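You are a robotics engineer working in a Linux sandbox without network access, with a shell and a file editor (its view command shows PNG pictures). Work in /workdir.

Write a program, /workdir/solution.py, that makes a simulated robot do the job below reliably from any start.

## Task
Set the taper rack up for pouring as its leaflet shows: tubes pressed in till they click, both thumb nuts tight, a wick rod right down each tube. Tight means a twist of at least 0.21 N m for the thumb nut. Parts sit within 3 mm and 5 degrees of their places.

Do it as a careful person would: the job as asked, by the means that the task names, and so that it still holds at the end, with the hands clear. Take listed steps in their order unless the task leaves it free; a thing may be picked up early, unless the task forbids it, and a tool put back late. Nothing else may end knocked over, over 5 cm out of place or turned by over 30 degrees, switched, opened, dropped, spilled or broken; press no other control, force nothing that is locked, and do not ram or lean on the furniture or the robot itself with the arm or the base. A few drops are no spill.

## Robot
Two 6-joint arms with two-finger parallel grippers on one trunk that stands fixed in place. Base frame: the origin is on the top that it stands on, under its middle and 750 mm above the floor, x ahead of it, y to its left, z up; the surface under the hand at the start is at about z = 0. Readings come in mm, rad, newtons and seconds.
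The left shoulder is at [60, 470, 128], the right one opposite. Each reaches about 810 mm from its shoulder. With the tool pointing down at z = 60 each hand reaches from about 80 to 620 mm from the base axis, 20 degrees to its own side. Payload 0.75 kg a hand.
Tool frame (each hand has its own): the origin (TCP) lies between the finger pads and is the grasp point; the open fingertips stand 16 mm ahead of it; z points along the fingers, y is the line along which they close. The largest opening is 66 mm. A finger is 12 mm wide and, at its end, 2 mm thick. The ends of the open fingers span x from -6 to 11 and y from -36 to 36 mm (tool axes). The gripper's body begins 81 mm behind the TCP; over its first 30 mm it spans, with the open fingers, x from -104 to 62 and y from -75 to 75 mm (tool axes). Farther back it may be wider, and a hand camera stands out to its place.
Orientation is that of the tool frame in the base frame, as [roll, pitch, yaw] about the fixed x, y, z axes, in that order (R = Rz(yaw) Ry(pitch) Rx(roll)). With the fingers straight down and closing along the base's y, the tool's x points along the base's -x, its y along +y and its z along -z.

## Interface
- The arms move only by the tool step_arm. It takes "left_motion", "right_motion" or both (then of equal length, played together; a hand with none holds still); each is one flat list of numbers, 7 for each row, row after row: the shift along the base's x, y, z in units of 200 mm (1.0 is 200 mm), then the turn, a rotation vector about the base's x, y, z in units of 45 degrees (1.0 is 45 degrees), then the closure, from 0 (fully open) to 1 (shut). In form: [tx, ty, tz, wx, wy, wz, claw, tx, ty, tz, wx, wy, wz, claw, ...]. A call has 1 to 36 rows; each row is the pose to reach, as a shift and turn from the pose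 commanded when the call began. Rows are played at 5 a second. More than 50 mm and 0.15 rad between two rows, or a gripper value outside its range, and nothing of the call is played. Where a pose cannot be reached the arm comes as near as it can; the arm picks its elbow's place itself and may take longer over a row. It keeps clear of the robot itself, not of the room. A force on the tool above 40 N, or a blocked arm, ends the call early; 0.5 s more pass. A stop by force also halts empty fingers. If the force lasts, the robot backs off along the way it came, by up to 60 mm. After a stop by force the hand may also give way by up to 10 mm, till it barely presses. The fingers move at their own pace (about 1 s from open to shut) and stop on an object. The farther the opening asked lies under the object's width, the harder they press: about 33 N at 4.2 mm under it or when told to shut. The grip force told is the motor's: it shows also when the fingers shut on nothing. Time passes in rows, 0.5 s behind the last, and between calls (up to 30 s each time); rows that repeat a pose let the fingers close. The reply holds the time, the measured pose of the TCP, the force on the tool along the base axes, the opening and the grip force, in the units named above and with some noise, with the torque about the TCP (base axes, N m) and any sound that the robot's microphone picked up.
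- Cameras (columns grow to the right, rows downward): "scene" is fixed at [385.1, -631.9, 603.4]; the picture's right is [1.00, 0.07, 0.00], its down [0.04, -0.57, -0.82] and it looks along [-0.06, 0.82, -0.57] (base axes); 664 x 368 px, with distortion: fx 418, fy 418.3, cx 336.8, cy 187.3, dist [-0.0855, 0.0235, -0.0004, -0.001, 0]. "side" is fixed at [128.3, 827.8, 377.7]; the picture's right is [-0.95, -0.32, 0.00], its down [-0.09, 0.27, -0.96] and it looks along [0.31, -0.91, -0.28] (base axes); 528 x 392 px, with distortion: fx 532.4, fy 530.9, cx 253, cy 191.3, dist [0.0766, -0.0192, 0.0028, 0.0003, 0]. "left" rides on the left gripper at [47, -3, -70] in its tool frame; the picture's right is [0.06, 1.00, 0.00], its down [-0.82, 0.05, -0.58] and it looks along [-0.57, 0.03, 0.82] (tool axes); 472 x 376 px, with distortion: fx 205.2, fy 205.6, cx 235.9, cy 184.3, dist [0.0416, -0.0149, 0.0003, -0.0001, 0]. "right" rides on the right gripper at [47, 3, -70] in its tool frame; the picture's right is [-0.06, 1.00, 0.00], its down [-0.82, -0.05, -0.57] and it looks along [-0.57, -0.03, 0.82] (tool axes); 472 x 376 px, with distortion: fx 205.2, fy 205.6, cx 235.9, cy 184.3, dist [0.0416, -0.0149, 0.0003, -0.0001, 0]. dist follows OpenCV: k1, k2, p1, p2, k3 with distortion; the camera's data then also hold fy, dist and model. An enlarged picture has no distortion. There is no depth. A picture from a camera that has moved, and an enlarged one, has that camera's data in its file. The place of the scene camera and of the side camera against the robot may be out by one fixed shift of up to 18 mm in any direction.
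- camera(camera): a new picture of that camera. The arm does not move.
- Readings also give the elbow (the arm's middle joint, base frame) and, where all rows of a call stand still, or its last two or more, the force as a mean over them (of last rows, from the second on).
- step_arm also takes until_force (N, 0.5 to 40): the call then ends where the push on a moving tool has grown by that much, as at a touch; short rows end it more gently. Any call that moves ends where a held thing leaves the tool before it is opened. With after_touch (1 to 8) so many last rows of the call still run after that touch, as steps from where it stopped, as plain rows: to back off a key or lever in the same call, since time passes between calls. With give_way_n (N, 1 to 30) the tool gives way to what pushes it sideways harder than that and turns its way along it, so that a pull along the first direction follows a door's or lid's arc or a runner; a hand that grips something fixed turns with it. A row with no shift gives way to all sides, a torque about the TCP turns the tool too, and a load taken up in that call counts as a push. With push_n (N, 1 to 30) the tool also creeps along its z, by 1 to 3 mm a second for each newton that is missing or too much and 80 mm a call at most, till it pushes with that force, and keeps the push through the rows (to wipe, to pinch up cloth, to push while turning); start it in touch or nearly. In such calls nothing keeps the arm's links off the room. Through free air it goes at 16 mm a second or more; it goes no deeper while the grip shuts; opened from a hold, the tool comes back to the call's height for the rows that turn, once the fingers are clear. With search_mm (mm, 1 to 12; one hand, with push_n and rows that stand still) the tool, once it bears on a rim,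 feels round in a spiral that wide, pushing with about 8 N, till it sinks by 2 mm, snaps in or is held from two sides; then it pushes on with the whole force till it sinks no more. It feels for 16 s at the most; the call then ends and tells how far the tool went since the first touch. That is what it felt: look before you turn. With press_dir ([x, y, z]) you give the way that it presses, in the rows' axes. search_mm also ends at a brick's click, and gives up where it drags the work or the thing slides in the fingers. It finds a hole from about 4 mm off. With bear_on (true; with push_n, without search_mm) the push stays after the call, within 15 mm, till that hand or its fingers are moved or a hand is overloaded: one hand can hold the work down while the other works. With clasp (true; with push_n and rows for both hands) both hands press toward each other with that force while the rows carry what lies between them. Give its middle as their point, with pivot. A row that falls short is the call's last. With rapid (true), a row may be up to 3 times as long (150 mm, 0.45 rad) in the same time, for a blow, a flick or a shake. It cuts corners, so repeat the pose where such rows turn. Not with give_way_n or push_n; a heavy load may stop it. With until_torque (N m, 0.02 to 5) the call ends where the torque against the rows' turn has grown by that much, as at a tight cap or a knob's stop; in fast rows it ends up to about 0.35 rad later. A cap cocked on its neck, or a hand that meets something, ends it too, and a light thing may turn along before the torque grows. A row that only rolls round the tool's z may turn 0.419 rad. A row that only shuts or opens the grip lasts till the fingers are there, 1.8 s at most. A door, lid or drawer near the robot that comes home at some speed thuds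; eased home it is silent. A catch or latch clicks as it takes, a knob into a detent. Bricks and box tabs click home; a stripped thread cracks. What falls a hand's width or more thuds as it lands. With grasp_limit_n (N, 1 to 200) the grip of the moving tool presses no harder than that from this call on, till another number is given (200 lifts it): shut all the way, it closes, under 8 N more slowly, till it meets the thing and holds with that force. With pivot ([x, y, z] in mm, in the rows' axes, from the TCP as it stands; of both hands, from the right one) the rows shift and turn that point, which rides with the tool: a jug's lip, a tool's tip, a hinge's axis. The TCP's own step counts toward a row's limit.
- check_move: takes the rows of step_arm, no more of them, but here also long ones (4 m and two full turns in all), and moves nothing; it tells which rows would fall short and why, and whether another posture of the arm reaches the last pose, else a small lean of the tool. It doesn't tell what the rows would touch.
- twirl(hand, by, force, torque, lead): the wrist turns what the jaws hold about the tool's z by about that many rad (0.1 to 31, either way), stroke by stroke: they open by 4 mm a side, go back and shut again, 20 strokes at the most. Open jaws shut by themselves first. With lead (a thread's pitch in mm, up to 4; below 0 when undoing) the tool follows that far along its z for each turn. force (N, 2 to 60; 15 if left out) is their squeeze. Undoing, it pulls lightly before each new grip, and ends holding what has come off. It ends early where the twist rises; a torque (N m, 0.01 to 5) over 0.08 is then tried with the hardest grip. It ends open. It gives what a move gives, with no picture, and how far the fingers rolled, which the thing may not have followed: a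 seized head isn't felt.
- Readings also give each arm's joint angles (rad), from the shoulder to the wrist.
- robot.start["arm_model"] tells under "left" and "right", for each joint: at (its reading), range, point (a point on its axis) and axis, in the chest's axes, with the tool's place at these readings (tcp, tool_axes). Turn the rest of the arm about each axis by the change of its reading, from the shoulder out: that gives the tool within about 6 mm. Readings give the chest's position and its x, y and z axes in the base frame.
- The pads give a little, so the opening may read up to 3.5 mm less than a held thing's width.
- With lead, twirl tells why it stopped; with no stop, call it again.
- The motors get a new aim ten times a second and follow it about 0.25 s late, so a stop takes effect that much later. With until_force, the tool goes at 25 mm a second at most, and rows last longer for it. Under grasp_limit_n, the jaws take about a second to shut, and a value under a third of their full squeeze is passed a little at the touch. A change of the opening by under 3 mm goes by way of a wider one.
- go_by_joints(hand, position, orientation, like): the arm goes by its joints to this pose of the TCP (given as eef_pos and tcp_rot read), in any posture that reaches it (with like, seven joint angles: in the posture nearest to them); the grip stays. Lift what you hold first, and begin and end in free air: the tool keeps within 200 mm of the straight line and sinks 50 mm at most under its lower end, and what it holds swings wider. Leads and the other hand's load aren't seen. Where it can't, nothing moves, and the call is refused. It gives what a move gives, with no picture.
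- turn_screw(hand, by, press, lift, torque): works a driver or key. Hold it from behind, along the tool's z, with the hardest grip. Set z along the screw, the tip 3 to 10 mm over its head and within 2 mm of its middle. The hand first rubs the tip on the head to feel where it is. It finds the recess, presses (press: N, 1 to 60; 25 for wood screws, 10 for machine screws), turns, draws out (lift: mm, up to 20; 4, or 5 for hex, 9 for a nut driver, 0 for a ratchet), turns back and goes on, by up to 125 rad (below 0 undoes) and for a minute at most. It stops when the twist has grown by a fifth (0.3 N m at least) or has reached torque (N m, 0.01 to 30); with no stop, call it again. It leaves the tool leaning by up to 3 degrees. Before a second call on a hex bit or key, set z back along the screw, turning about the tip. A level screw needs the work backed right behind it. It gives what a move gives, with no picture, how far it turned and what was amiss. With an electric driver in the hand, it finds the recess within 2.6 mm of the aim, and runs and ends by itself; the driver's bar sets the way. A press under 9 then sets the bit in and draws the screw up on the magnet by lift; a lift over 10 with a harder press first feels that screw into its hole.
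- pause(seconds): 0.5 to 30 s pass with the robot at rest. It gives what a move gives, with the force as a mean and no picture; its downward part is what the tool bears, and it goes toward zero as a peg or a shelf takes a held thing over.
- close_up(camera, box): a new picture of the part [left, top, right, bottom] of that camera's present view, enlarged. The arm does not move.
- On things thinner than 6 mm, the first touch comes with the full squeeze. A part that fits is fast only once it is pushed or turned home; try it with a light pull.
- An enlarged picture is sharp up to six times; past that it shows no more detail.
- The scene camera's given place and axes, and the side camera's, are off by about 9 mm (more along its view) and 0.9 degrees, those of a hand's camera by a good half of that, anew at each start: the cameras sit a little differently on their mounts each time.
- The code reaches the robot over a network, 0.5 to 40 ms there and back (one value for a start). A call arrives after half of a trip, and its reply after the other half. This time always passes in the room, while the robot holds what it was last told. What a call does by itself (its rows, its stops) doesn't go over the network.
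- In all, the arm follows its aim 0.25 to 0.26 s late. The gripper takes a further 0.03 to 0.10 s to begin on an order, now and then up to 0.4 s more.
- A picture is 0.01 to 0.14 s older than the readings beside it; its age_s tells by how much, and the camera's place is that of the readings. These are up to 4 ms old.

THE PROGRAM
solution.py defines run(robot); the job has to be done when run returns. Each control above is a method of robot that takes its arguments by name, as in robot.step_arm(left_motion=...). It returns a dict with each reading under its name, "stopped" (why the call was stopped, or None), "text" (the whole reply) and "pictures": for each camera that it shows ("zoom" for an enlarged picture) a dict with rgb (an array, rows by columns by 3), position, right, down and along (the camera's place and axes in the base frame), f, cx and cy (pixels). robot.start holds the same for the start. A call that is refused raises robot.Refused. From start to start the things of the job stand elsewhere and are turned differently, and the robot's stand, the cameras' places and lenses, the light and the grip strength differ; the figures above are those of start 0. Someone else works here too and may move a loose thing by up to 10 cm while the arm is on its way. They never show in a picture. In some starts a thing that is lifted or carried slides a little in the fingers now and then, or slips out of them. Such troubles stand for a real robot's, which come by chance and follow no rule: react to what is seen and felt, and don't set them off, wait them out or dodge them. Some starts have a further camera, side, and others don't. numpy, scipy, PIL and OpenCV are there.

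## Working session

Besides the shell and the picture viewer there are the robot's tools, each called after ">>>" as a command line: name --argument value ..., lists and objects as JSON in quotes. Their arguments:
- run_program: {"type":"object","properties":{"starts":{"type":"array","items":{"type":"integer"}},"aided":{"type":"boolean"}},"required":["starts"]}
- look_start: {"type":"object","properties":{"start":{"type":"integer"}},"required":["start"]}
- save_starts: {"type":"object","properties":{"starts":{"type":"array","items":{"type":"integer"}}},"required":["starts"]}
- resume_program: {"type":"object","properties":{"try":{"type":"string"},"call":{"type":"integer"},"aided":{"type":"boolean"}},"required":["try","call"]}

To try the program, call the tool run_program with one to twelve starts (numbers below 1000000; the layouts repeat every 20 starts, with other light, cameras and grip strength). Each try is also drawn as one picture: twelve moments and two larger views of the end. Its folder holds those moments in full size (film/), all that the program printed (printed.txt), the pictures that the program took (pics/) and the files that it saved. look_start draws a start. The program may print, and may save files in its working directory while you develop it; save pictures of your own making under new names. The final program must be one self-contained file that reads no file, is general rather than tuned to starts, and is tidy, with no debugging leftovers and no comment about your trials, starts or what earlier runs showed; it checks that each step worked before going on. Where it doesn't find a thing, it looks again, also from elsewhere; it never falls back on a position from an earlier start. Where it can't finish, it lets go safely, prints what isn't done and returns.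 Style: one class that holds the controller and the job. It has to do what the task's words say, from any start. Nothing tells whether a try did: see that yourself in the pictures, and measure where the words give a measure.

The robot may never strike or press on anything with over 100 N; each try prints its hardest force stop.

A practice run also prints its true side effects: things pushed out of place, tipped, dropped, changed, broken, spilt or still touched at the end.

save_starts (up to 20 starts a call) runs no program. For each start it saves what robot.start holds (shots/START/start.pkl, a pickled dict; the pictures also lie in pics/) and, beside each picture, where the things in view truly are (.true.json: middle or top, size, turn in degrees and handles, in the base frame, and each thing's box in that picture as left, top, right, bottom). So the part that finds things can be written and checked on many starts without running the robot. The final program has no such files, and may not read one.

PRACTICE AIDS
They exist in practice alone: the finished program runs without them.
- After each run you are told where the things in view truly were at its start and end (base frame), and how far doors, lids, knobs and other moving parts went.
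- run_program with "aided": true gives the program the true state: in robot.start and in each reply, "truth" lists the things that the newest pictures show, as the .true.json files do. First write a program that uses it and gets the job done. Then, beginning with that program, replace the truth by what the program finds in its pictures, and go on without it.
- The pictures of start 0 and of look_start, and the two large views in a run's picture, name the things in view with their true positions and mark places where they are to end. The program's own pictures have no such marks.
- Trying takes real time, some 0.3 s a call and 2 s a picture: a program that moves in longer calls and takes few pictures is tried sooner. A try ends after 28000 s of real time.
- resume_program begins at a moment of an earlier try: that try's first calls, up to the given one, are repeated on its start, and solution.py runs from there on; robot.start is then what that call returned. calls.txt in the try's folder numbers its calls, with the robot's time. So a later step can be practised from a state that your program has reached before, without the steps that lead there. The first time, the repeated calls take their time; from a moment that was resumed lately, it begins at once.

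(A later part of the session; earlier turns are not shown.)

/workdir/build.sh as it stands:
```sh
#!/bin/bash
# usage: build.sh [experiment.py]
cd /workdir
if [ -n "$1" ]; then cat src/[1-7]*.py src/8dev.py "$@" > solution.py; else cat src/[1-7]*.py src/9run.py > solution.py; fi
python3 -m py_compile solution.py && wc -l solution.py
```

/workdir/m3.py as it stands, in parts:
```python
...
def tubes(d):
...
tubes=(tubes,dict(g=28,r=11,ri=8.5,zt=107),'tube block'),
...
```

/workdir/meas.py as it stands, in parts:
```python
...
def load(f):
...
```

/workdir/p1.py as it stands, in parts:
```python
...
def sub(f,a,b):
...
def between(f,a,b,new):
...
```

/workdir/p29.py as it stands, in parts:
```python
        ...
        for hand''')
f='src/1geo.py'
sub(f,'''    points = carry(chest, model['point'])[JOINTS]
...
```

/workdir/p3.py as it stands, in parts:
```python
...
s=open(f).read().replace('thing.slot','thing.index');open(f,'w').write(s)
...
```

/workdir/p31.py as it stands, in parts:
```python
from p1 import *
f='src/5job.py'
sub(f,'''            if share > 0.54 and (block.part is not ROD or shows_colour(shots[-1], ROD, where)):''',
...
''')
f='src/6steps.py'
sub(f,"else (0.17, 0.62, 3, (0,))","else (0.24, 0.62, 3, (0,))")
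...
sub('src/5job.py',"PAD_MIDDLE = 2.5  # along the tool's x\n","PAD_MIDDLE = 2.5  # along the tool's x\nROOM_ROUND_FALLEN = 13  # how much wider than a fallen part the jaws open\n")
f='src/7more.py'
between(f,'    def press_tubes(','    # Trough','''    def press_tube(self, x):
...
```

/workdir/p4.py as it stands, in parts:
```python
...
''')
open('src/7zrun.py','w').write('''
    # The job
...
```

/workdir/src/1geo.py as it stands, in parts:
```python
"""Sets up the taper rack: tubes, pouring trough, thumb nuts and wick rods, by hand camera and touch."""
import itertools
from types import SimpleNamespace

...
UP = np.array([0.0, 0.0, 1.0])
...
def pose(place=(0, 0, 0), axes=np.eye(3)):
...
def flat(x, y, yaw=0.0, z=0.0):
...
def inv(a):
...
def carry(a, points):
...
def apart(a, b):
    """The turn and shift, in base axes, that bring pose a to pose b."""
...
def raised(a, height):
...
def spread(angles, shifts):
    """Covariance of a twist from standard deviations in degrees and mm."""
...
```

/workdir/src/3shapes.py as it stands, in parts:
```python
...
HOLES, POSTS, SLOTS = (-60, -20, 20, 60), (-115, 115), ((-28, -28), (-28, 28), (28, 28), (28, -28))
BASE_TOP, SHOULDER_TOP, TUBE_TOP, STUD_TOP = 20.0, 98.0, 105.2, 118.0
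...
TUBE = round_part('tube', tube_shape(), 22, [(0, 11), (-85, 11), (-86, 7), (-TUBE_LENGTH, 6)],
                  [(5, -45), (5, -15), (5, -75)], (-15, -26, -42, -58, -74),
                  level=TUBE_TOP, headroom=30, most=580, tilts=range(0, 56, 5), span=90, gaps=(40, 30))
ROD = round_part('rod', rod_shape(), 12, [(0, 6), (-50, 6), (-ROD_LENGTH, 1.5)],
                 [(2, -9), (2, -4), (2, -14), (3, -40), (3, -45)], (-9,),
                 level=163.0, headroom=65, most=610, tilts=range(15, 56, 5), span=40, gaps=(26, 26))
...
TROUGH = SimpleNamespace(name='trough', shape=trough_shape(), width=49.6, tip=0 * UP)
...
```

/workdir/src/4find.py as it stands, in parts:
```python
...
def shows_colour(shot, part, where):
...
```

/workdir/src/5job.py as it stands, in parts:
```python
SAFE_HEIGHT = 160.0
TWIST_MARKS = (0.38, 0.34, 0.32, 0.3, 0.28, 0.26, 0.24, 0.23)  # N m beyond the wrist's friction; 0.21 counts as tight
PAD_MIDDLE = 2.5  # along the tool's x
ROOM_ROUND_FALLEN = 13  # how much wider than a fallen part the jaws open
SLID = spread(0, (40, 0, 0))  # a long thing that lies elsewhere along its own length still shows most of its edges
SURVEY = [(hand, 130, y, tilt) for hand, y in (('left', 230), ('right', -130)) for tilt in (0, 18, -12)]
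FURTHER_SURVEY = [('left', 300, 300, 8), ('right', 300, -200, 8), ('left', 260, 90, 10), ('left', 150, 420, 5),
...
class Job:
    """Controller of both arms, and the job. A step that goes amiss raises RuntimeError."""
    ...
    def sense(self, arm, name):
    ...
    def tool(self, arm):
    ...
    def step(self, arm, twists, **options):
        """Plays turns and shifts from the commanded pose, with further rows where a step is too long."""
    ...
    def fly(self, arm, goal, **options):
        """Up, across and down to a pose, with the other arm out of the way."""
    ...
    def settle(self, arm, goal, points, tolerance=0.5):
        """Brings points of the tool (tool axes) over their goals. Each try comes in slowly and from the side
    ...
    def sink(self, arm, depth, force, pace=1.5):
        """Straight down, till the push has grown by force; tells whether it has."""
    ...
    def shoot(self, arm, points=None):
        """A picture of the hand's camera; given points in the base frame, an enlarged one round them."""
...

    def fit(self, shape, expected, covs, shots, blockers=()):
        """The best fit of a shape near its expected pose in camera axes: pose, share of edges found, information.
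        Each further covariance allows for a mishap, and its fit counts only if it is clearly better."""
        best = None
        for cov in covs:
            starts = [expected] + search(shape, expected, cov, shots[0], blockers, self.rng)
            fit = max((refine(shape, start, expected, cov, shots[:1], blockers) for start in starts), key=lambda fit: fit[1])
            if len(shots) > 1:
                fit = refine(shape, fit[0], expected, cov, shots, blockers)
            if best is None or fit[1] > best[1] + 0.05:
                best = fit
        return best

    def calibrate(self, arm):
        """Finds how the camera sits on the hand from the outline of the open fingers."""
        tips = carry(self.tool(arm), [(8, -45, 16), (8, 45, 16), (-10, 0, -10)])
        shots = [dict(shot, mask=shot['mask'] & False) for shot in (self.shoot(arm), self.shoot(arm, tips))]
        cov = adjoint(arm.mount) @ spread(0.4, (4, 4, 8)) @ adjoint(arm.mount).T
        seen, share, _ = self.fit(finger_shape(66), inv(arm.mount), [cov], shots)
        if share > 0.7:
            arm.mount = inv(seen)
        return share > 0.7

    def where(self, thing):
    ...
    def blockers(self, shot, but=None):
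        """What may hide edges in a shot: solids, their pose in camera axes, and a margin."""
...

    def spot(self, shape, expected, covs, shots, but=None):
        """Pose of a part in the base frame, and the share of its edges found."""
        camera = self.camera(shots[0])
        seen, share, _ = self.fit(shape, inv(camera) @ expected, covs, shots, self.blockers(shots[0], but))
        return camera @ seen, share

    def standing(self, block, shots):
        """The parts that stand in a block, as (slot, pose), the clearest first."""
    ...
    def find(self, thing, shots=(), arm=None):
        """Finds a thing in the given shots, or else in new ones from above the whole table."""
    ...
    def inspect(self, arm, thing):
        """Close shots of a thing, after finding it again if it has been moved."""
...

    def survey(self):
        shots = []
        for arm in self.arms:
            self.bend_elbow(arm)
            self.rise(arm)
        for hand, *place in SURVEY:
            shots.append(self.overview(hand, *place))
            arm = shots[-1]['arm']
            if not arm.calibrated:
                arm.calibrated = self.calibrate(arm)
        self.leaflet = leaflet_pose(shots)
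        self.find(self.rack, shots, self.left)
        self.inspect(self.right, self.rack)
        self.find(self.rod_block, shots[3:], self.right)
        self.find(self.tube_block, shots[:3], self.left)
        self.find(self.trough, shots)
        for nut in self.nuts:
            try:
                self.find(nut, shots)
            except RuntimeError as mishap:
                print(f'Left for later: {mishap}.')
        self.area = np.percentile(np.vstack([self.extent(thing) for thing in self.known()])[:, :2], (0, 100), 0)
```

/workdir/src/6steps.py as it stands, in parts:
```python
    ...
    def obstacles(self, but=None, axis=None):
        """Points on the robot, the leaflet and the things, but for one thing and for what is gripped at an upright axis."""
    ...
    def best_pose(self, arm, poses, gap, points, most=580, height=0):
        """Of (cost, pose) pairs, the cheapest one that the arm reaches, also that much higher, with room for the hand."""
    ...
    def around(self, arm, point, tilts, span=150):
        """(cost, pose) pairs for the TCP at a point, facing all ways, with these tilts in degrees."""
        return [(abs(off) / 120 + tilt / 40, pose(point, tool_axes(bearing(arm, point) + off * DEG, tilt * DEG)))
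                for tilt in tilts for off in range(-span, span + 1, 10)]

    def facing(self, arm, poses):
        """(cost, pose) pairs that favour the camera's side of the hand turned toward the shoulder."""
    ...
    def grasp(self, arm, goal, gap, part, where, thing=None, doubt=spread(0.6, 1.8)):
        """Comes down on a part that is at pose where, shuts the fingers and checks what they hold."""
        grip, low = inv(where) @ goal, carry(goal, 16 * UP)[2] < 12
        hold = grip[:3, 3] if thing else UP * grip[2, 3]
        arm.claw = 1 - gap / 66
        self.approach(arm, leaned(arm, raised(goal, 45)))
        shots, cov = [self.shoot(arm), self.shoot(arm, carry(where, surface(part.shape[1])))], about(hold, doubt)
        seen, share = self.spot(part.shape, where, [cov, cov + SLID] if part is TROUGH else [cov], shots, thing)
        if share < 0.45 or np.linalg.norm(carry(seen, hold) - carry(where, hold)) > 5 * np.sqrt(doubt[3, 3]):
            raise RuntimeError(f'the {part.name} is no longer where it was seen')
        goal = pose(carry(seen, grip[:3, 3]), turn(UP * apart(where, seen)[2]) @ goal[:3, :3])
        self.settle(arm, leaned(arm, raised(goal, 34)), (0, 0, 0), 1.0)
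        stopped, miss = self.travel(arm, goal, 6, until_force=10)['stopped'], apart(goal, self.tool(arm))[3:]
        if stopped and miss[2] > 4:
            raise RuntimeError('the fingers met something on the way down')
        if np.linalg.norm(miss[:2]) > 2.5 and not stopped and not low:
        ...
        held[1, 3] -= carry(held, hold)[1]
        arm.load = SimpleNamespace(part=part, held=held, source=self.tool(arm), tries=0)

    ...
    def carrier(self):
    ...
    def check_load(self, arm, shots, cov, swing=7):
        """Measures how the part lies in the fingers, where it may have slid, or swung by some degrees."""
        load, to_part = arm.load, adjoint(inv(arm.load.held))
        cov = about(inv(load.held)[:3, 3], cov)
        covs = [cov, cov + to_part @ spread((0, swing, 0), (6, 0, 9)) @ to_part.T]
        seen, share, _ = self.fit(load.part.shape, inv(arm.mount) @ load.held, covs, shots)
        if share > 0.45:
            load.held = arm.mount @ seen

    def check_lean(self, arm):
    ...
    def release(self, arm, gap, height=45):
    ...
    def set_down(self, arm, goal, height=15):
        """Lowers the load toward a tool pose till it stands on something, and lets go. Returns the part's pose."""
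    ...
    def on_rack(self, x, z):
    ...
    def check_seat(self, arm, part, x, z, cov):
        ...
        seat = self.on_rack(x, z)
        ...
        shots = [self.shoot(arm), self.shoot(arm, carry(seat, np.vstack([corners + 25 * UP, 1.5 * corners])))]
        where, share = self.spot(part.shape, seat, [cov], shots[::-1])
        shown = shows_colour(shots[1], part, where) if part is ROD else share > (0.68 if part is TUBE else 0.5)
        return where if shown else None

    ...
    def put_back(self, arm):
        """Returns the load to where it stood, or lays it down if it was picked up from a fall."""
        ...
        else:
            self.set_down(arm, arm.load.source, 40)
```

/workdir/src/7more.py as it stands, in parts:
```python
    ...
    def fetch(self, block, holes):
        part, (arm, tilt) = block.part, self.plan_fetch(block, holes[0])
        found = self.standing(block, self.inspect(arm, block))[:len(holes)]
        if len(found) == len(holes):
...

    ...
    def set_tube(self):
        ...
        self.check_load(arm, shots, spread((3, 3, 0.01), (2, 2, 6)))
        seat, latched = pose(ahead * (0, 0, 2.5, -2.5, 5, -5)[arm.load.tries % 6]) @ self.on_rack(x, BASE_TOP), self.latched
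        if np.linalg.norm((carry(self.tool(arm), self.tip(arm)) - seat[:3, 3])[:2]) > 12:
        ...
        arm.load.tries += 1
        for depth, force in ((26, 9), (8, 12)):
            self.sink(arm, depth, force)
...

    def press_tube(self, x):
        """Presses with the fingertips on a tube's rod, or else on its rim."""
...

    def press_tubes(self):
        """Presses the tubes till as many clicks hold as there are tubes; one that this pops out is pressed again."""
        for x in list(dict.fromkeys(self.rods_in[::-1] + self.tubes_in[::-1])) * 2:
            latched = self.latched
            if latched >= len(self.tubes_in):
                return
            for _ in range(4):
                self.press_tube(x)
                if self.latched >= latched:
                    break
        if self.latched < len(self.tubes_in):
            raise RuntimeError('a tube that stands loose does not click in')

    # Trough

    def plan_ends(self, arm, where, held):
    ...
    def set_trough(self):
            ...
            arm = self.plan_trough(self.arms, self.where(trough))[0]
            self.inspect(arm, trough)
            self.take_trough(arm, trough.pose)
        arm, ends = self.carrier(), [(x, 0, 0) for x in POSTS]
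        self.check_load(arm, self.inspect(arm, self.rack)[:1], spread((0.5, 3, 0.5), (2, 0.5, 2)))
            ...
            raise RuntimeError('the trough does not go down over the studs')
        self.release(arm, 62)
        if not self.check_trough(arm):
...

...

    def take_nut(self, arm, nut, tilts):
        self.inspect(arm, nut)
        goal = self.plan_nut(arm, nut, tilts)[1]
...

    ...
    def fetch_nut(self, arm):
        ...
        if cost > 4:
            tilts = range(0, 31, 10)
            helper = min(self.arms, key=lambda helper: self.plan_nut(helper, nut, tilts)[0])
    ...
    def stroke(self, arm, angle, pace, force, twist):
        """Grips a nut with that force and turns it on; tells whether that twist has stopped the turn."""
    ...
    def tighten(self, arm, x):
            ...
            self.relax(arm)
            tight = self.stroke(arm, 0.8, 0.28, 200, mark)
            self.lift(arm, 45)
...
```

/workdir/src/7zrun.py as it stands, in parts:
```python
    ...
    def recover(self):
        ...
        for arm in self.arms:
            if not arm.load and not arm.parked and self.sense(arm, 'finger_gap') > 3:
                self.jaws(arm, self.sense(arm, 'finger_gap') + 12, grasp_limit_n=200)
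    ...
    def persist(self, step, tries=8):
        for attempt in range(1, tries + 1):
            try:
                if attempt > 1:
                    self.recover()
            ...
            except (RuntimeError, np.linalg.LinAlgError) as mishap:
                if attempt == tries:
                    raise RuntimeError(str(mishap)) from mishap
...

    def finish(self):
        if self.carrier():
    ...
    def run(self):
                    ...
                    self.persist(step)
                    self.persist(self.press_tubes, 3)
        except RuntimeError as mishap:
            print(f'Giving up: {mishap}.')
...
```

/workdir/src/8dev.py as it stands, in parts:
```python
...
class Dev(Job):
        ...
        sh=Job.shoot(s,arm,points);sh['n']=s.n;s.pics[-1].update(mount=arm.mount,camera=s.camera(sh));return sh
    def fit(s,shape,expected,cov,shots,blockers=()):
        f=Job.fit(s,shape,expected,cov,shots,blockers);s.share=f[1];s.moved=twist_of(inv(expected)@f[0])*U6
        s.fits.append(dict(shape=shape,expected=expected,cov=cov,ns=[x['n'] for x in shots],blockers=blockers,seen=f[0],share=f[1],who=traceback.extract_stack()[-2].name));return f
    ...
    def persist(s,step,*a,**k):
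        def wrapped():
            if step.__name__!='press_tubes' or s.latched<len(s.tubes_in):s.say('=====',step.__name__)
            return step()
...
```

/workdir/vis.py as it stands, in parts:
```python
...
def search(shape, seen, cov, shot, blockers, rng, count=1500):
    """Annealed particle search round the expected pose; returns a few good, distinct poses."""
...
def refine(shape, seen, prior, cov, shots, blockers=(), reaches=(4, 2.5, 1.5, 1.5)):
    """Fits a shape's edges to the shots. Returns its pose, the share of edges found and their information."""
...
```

```bash
cd /workdir; cat > p32.py <<'E'
from p1 import *
f='src/5job.py'
sub(f,"""TWIST_MARKS = (0.38, 0.34, 0.32, 0.3, 0.28, 0.26, 0.24, 0.23)  # N m beyond the wrist's friction; 0.21 counts as tight
""","""TWIST_MARKS = (0.38, 0.34, 0.32, 0.3, 0.28, 0.26, 0.24, 0.24, 0.23, 0.23, 0.22, 0.22)  # N m; 0.21 counts as tight
""")
sub(f,"""SURVEY = [(hand, 130""","""TROUGH_SLIDES = [pose((x, 0, 0)) for x in (-20, 20, -40, 40, -60, 60, -80, 80)]
SURVEY = [(hand, 130""")
between(f,"    def fit(self","    def calibrate",'''    def fit(self, shape, expected, covs, shots, blockers=(), slides=()):
        """The best fit of a shape near its expected pose in camera axes: pose, share of edges found, information.
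        Each further covariance, and each slide, allows for a mishap; its fit counts only if it is clearly better."""
        fits = []
        for prior, cov in [(expected, cov) for cov in covs] + [(expected @ slide, covs[-1] + SLID / 30) for slide in slides]:
            starts = [prior] + search(shape, prior, cov, shots[0], blockers, self.rng)
            fit = max((refine(shape, start, prior, cov, shots[:1], blockers) for start in starts), key=lambda fit: fit[1])
            fits.append(refine(shape, fit[0], prior, cov, shots, blockers) if len(shots) > 1 else fit)
        return max(fits, key=lambda fit: fit[1] + 0.05 * (fit is fits[0]))

''')
sub(f,"def spot(self, shape, expected, covs, shots, but=None):","def spot(self, shape, expected, covs, shots, but=None, slides=()):")
sub(f,"covs, shots, self.blockers(shots[0], but))","covs, shots, self.blockers(shots[0], but), slides)")
sub(f,'''    def survey(self):
''','''    def revisit(self, arm, thing):
        """Inspects a thing for which a grip has been planned; the plan is void if the thing has been moved."""
        before, shots = self.where(thing), self.inspect(arm, thing)
        if np.linalg.norm(apart(before, self.where(thing))[3:]) > 15:
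            raise RuntimeError(f'the {thing.name} has been moved')
        return shots

    def survey(self):
''')
sub(f,'''            try:
                self.find(nut, shots)
            except RuntimeError as mishap:
                print(f'Left for later: {mishap}.')
''','''            self.attempt(functools.partial(self.find, nut, shots), 1)
''')
sub('src/1geo.py','import itertools\n','import functools\nimport itertools\n')
f='src/6steps.py'
sub(f,"source=self.tool(arm), tries=0)","source=self.tool(arm) @ held, tries=0)")
sub(f,"self.set_down(arm, arm.load.source, 40)","self.set_down(arm, arm.load.source @ inv(arm.load.held), 40)")
sub(f,'''where it may have slid, or swung by some degrees."""''','''where it may have slid, or swung by some degrees.
        Tells whether the part shows."""''')
sub(f,'''        seen, share, _ = self.fit(load.part.shape, inv(arm.mount) @ load.held, covs, shots)
        if share > 0.45:
            load.held = arm.mount @ seen
''','''        slides = TROUGH_SLIDES * (load.part is TROUGH)
        seen, share, _ = self.fit(load.part.shape, inv(arm.mount) @ load.held, covs, shots, slides=slides)
        if share > 0.48:
            load.held = arm.mount @ seen
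        return share > 0.48
''')
sub(f,'''seat, [cov], shots[::-1])
        shown = shows_colour(shots[1], part, where) if part is ROD else share > (0.68 if part is TUBE else 0.5)
''','''seat, [cov], shots[::-1], slides=TROUGH_SLIDES * (part is TROUGH))
        shown = shows_colour(shots[1], part, where) if part is ROD else share > SEATED_SHARE[part.name]
''')
sub('src/5job.py',"SURVEY = [(hand, 130","SEATED_SHARE = {'tube': 0.68, 'trough': 0.64, 'nut': 0.5}  # of its edges; the bare rack's own edges stay below these\nSURVEY = [(hand, 130")
sub(f,"abs(off) / 120 + tilt / 40","abs(off) / 120 + abs(tilt) / 40")
f='src/7more.py'
sub(f,"self.standing(block, self.inspect(arm, block))","self.standing(block, self.revisit(arm, block))")
sub(f,"(0, 0, 2.5, -2.5, 5, -5)[arm.load.tries % 6]","(0, -1, -3, 2, -5, 4)[arm.load.tries % 6]")
sub(f,"((26, 9), (8, 12))","((26, 9), (16, 12))")
between(f,"    def press_tubes","    # Trough",'''    def press_tubes(self):
        """Presses the tubes, under the trough only by their rods, till as many clicks hold as there are tubes.
        One that this pops out is pressed again."""
        for x in (self.rods_in if self.trough_on else self.tubes_in)[::-1]:
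            latched = self.latched
            if latched >= len(self.tubes_in):
                return
            for _ in range(4):
                self.press_tube(x)
                if self.latched >= latched:
                    break
        if self.latched < len(self.tubes_in):
            raise RuntimeError('a tube stands loose')

''')
sub(f,'''            self.inspect(arm, trough)
            self.take_trough''','''            self.revisit(arm, trough)
            self.take_trough''')
between(f,"        arm, ends = self.carrier(), [(x, 0, 0) for x in POSTS]","        self.release(arm, 62)",'''        arm, ends, cov = self.carrier(), [(x, 0, 0) for x in POSTS], spread((0.5, 3, 0.5), (2, 0.5, 2))
        shown = self.check_load(arm, self.inspect(arm, self.rack)[:1], cov)
        held, seat = arm.load.held, self.on_rack(0, SHOULDER_TOP)
        goals = self.facing(arm, [seat @ flat(0, 0, yaw) @ inv(held) for yaw in (0, np.pi)])
        goal = self.best_pose(arm, goals, 60, self.obstacles() - 50 * UP, 598, 30)[1]
        arm.load.tries += 1
        if goal is None or arm.load.tries > 3:
            self.put_back(arm)
            raise RuntimeError('the trough does not get onto the rack held like this')
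        if not shown:
            raise RuntimeError('the trough does not show in the fingers')
        self.fly(arm, raised(goal, 36))
        self.settle(arm, raised(goal, 27), carry(held, ends), 0.6)
        self.sink(arm, 18, 6)
        self.check_load(arm, [self.shoot(arm)], cov)
        holes = carry(inv(seat) @ self.tool(arm) @ arm.load.held, ends)
        if holes[:, 2].max() > 16 or np.linalg.norm(holes[:, :2].mean(0)) > 6:
            raise RuntimeError('the trough does not go down over the studs')
''')
sub(f,'''    def take_nut(self, arm, nut, tilts):
        self.inspect(arm, nut)''','''    def take_nut(self, arm, nut, tilts):
        self.revisit(arm, nut)''')
sub(f,"tilts = range(0, 31, 10)","tilts = (0, 10, 20, 30, 38, -15, -30)")
sub(f,"self.stroke(arm, 0.8, 0.28, 200, mark)","self.stroke(arm, self.rng.uniform(0.68, 0.83), 0.28, 200, mark)")
f='src/7zrun.py'
sub(f,"if not arm.load and not arm.parked and self.sense(arm, 'finger_gap') > 3:","if not arm.load and arm.claw == 1 and self.sense(arm, 'finger_gap') > 3:")
sub(f,"tries=8","tries=15")
sub(f,'''    def finish(self):''','''    def attempt(self, step, tries):
        """Like persist, for a step that can be made up for later."""
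        try:
            self.persist(step, tries)
        except RuntimeError as mishap:
            print(f'Left for later: {mishap}.')

    def finish(self):''')
sub(f,'''                    self.persist(self.press_tubes, 3)
''','''                    self.attempt(self.press_tubes, 2)
            self.persist(self.press_tubes, 4)
''')
sub(f,"for attempt in range(1, tries + 1):","for count in range(1, tries + 1):");sub(f,"if attempt > 1:","if count > 1:");sub(f,"if attempt == tries:","if count == tries:")
f='src/8dev.py'
sub(f,"def fit(s,shape,expected,cov,shots,blockers=()):\n        f=Job.fit(s,shape,expected,cov,shots,blockers)","def fit(s,shape,expected,cov,shots,blockers=(),slides=()):\n        f=Job.fit(s,shape,expected,cov,shots,blockers,slides)")
sub(f,"if step.__name__!='press_tubes' or s.latched<len(s.tubes_in):","if hasattr(step,'__name__') and (step.__name__!='press_tubes' or s.latched<len(s.tubes_in)):")
E
python3 p32.py && ./build.sh x_a.py; grep -h "sink (18, 6)" runs/03*/out.txt runs/04*/out.txt | sed 's/.*(18, 6)//' | awk -F']' '{print $1}' | awk '{print $NF}' | sort -n | tr '\n' ' '; grep -h "^seat trough" runs/03*/out.txt runs/04*/out.txt | wc -l; grep -h -B1 "^seat trough 0 \[" runs/02[5-9]*/out.txt runs/03*/out.txt runs/04*/out.txt | grep spot | awk '{print $4}' | sort -n | tr '\n' ' '
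```

```text
2152 solution.py
-20.25 -19.6 -19.58 -19.53 -19.28 -19.21 -19.18 -19.12 -18.92 -18.9 -18.74 -18.69 -18.62 -18.6 -18.57 -18.54 -18.41 -18.32 -18.3 -18.16 -18.08 -18.06 -18.03 -17.86 -17.8 -17.7 -17.69 -17.65 -17.63 -17.61 -17.53 -17.3 -17.3 -17.29 -16.98 -16.92 -16.79 -16.73 -16.64 -16.45 -16.08 -15.6 -14.51 -14.22 90
0.50 0.50 0.50 0.51 0.51 0.51 0.51 0.52 0.52 0.53 0.53 0.54 0.55 0.56 0.58 0.70 0.70 0.71 0.71 0.73 0.75 0.76 0.76 0.77 0.78 0.78 0.79 0.79 0.80 0.80 0.80 0.80 0.81 0.81 0.81 0.81 0.81 0.81 0.81 0.82 0.82 0.82 0.82 0.82 0.82 0.83 0.83 0.83 0.83 0.84 0.84 0.84 0.84 0.84 0.84 0.84 0.84 0.84 0.84 0.84 0.84 0.85 0.85 0.85 0.86 0.86 0.87 0.87 0.88 
```

```bash
cd /workdir; grep -v "  spot\|over stud\|settle\|locate\|scan" runs/040_start139/out.txt | cut -c1-170 | sed -n '/forced drop rod/,$p' | head -50
```

```text
forced drop rod [ 369. -153.  279.]
#720 t1114    step_arm STOP None HEARD thud, thud
Trying again: the rod has left the fingers.
#722 t1116 ===== set_rod
seat rod -60 None
seat rod -20 None
seat rod 20 None
#744 t1145   confirm None
#748 t1154   confirm None
#752 t1163   confirm (array([ 449.98, -354.3 ,   30.36]), array([-0.39,  0.83, -0.41]))
#752 t1163   plan_grip left 9 inf None 0.0s
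#752 t1163   plan_grip right 9 inf None 0.0s
#752 t1163   plan_grip left 20 inf None 0.0s
#752 t1163   plan_grip right 20 11.7 ('lean 95 tilt 20', array([-13.43,  -1.38,  -8.17])) 0.0s
#760 t1178   grasp miss [-0.37  0.04  0.02 -1.93 -0.21  1.28] held [-7.74  0.02 -7.02]
#761 t1180   lift 45 [ 0.55  0.14 -0.27  0.53 -0.9  47.73] gap 8.5 grip 20.2 F [ 0.5  0.  -1.9]
#766 t1183   load 0.76 [ 0.49  0.11  0.   -0.48 -0.33 -0.17] tip [82.41  0.73 81.25] lean 45.3
#773 t1196   descend True [-0.13  0.18 -0.32 -0.09 -0.44 -3.09]
#775 t1200   lift 45 [ 0.66  0.02 -0.   -0.58  1.57 54.01] gap 26.5 grip 0.0 F [ 1.5  1.6 -0.8]
seat rod 20 [0.3 0.8 2.6]
#780 t1203 ===== set_rod
seat rod -60 None
seat rod -20 None
#800 t1235   confirm None
#804 t1244   confirm (array([ 441.93, -351.06,   40.55]), array([-0.26,  0.77, -0.59]))
#804 t1244   plan_grip left 9 inf None 0.0s
#804 t1244   plan_grip right 9 inf None 0.0s
#804 t1244   plan_grip left 20 inf None 0.0s
#804 t1244   plan_grip right 20 10.1 ('lean 110 tilt 17', array([-13.5 ,  -1.29, -11.81])) 0.0s
#812 t1257   grasp miss [-0.24  0.16 -0.16 -0.36 -1.99  0.51] held [-5.13  0.23 -8.82]
#813 t1259   lift 45 [ 0.36 -0.04  0.28 -0.54  0.26 49.54] gap 8.6 grip 20.1 F [ 1.3  0.4 -2.5]
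#818 t1262   load 0.74 [ 0.53  0.25 -0.   -0.32 -0.23  0.42] tip [66.13 -1.68 94.56] lean 34.4
#825 t1277   descend True [-0.23  0.07 -0.3   0.15 -0.97 -1.59]
#827 t1280   lift 45 [ 1.46 -1.18 -0.27  0.93 -0.54 65.22] gap 25.7 grip 0.0 F [ 0.2 -0.7 -1.4]
seat rod -20 [-0.6  1.6  0.1]
#829 t1280 ===== set_rod
seat rod -60 None
#847 t1312   confirm None
#851 t1321   confirm (array([ 460.57, -353.01,    6.59]), array([-0.58,  0.81, -0.01]))
#851 t1321   plan_grip left 9 inf None 0.0s
#851 t1321   plan_grip right 9 27.5 ('lean 55 tilt 36', array([-8.99,  0.  , -0.26])) 0.0s
#851 t1321   plan_grip left 20 inf None 0.0s
#851 t1321   plan_grip right 20 11.1 ('lean 80 tilt 16', array([-13.12,  -2.79,  -4.6 ])) 0.0s
#860 t1339   grasp miss [-0.26 -0.09 -0.98 -0.31 -0.97  1.5 ] held [-7.32  0.11 10.52]
#861 t1341   lift 45 [ 0.15  0.12  0.67  1.24  1.19 45.28] gap 10.6 grip 20.2 F [ 0.1 -0.2 -2.8]
#861 t1341   set_down right [216.72  10.34  17.63] [-0.05 -0.17 -0.98]
#864 t1348    step_arm STOP stopped in row 3 (right hand): until_force HEARD None
#867 t1357    step_arm STOP stopped in row 11 (right hand): until_force HEARD None
#867 t1357   sink (28, 5) [ -0.29  -1.39 -12.11] F [-0.5 -3.6 -0.9] latched 4
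#869 t1360   lift 45 [ 0.42 -0.32 -0.01  1.49  3.46 51.08] gap 25.7 grip 0.1 F [-0.1  1.  -3.2]
```

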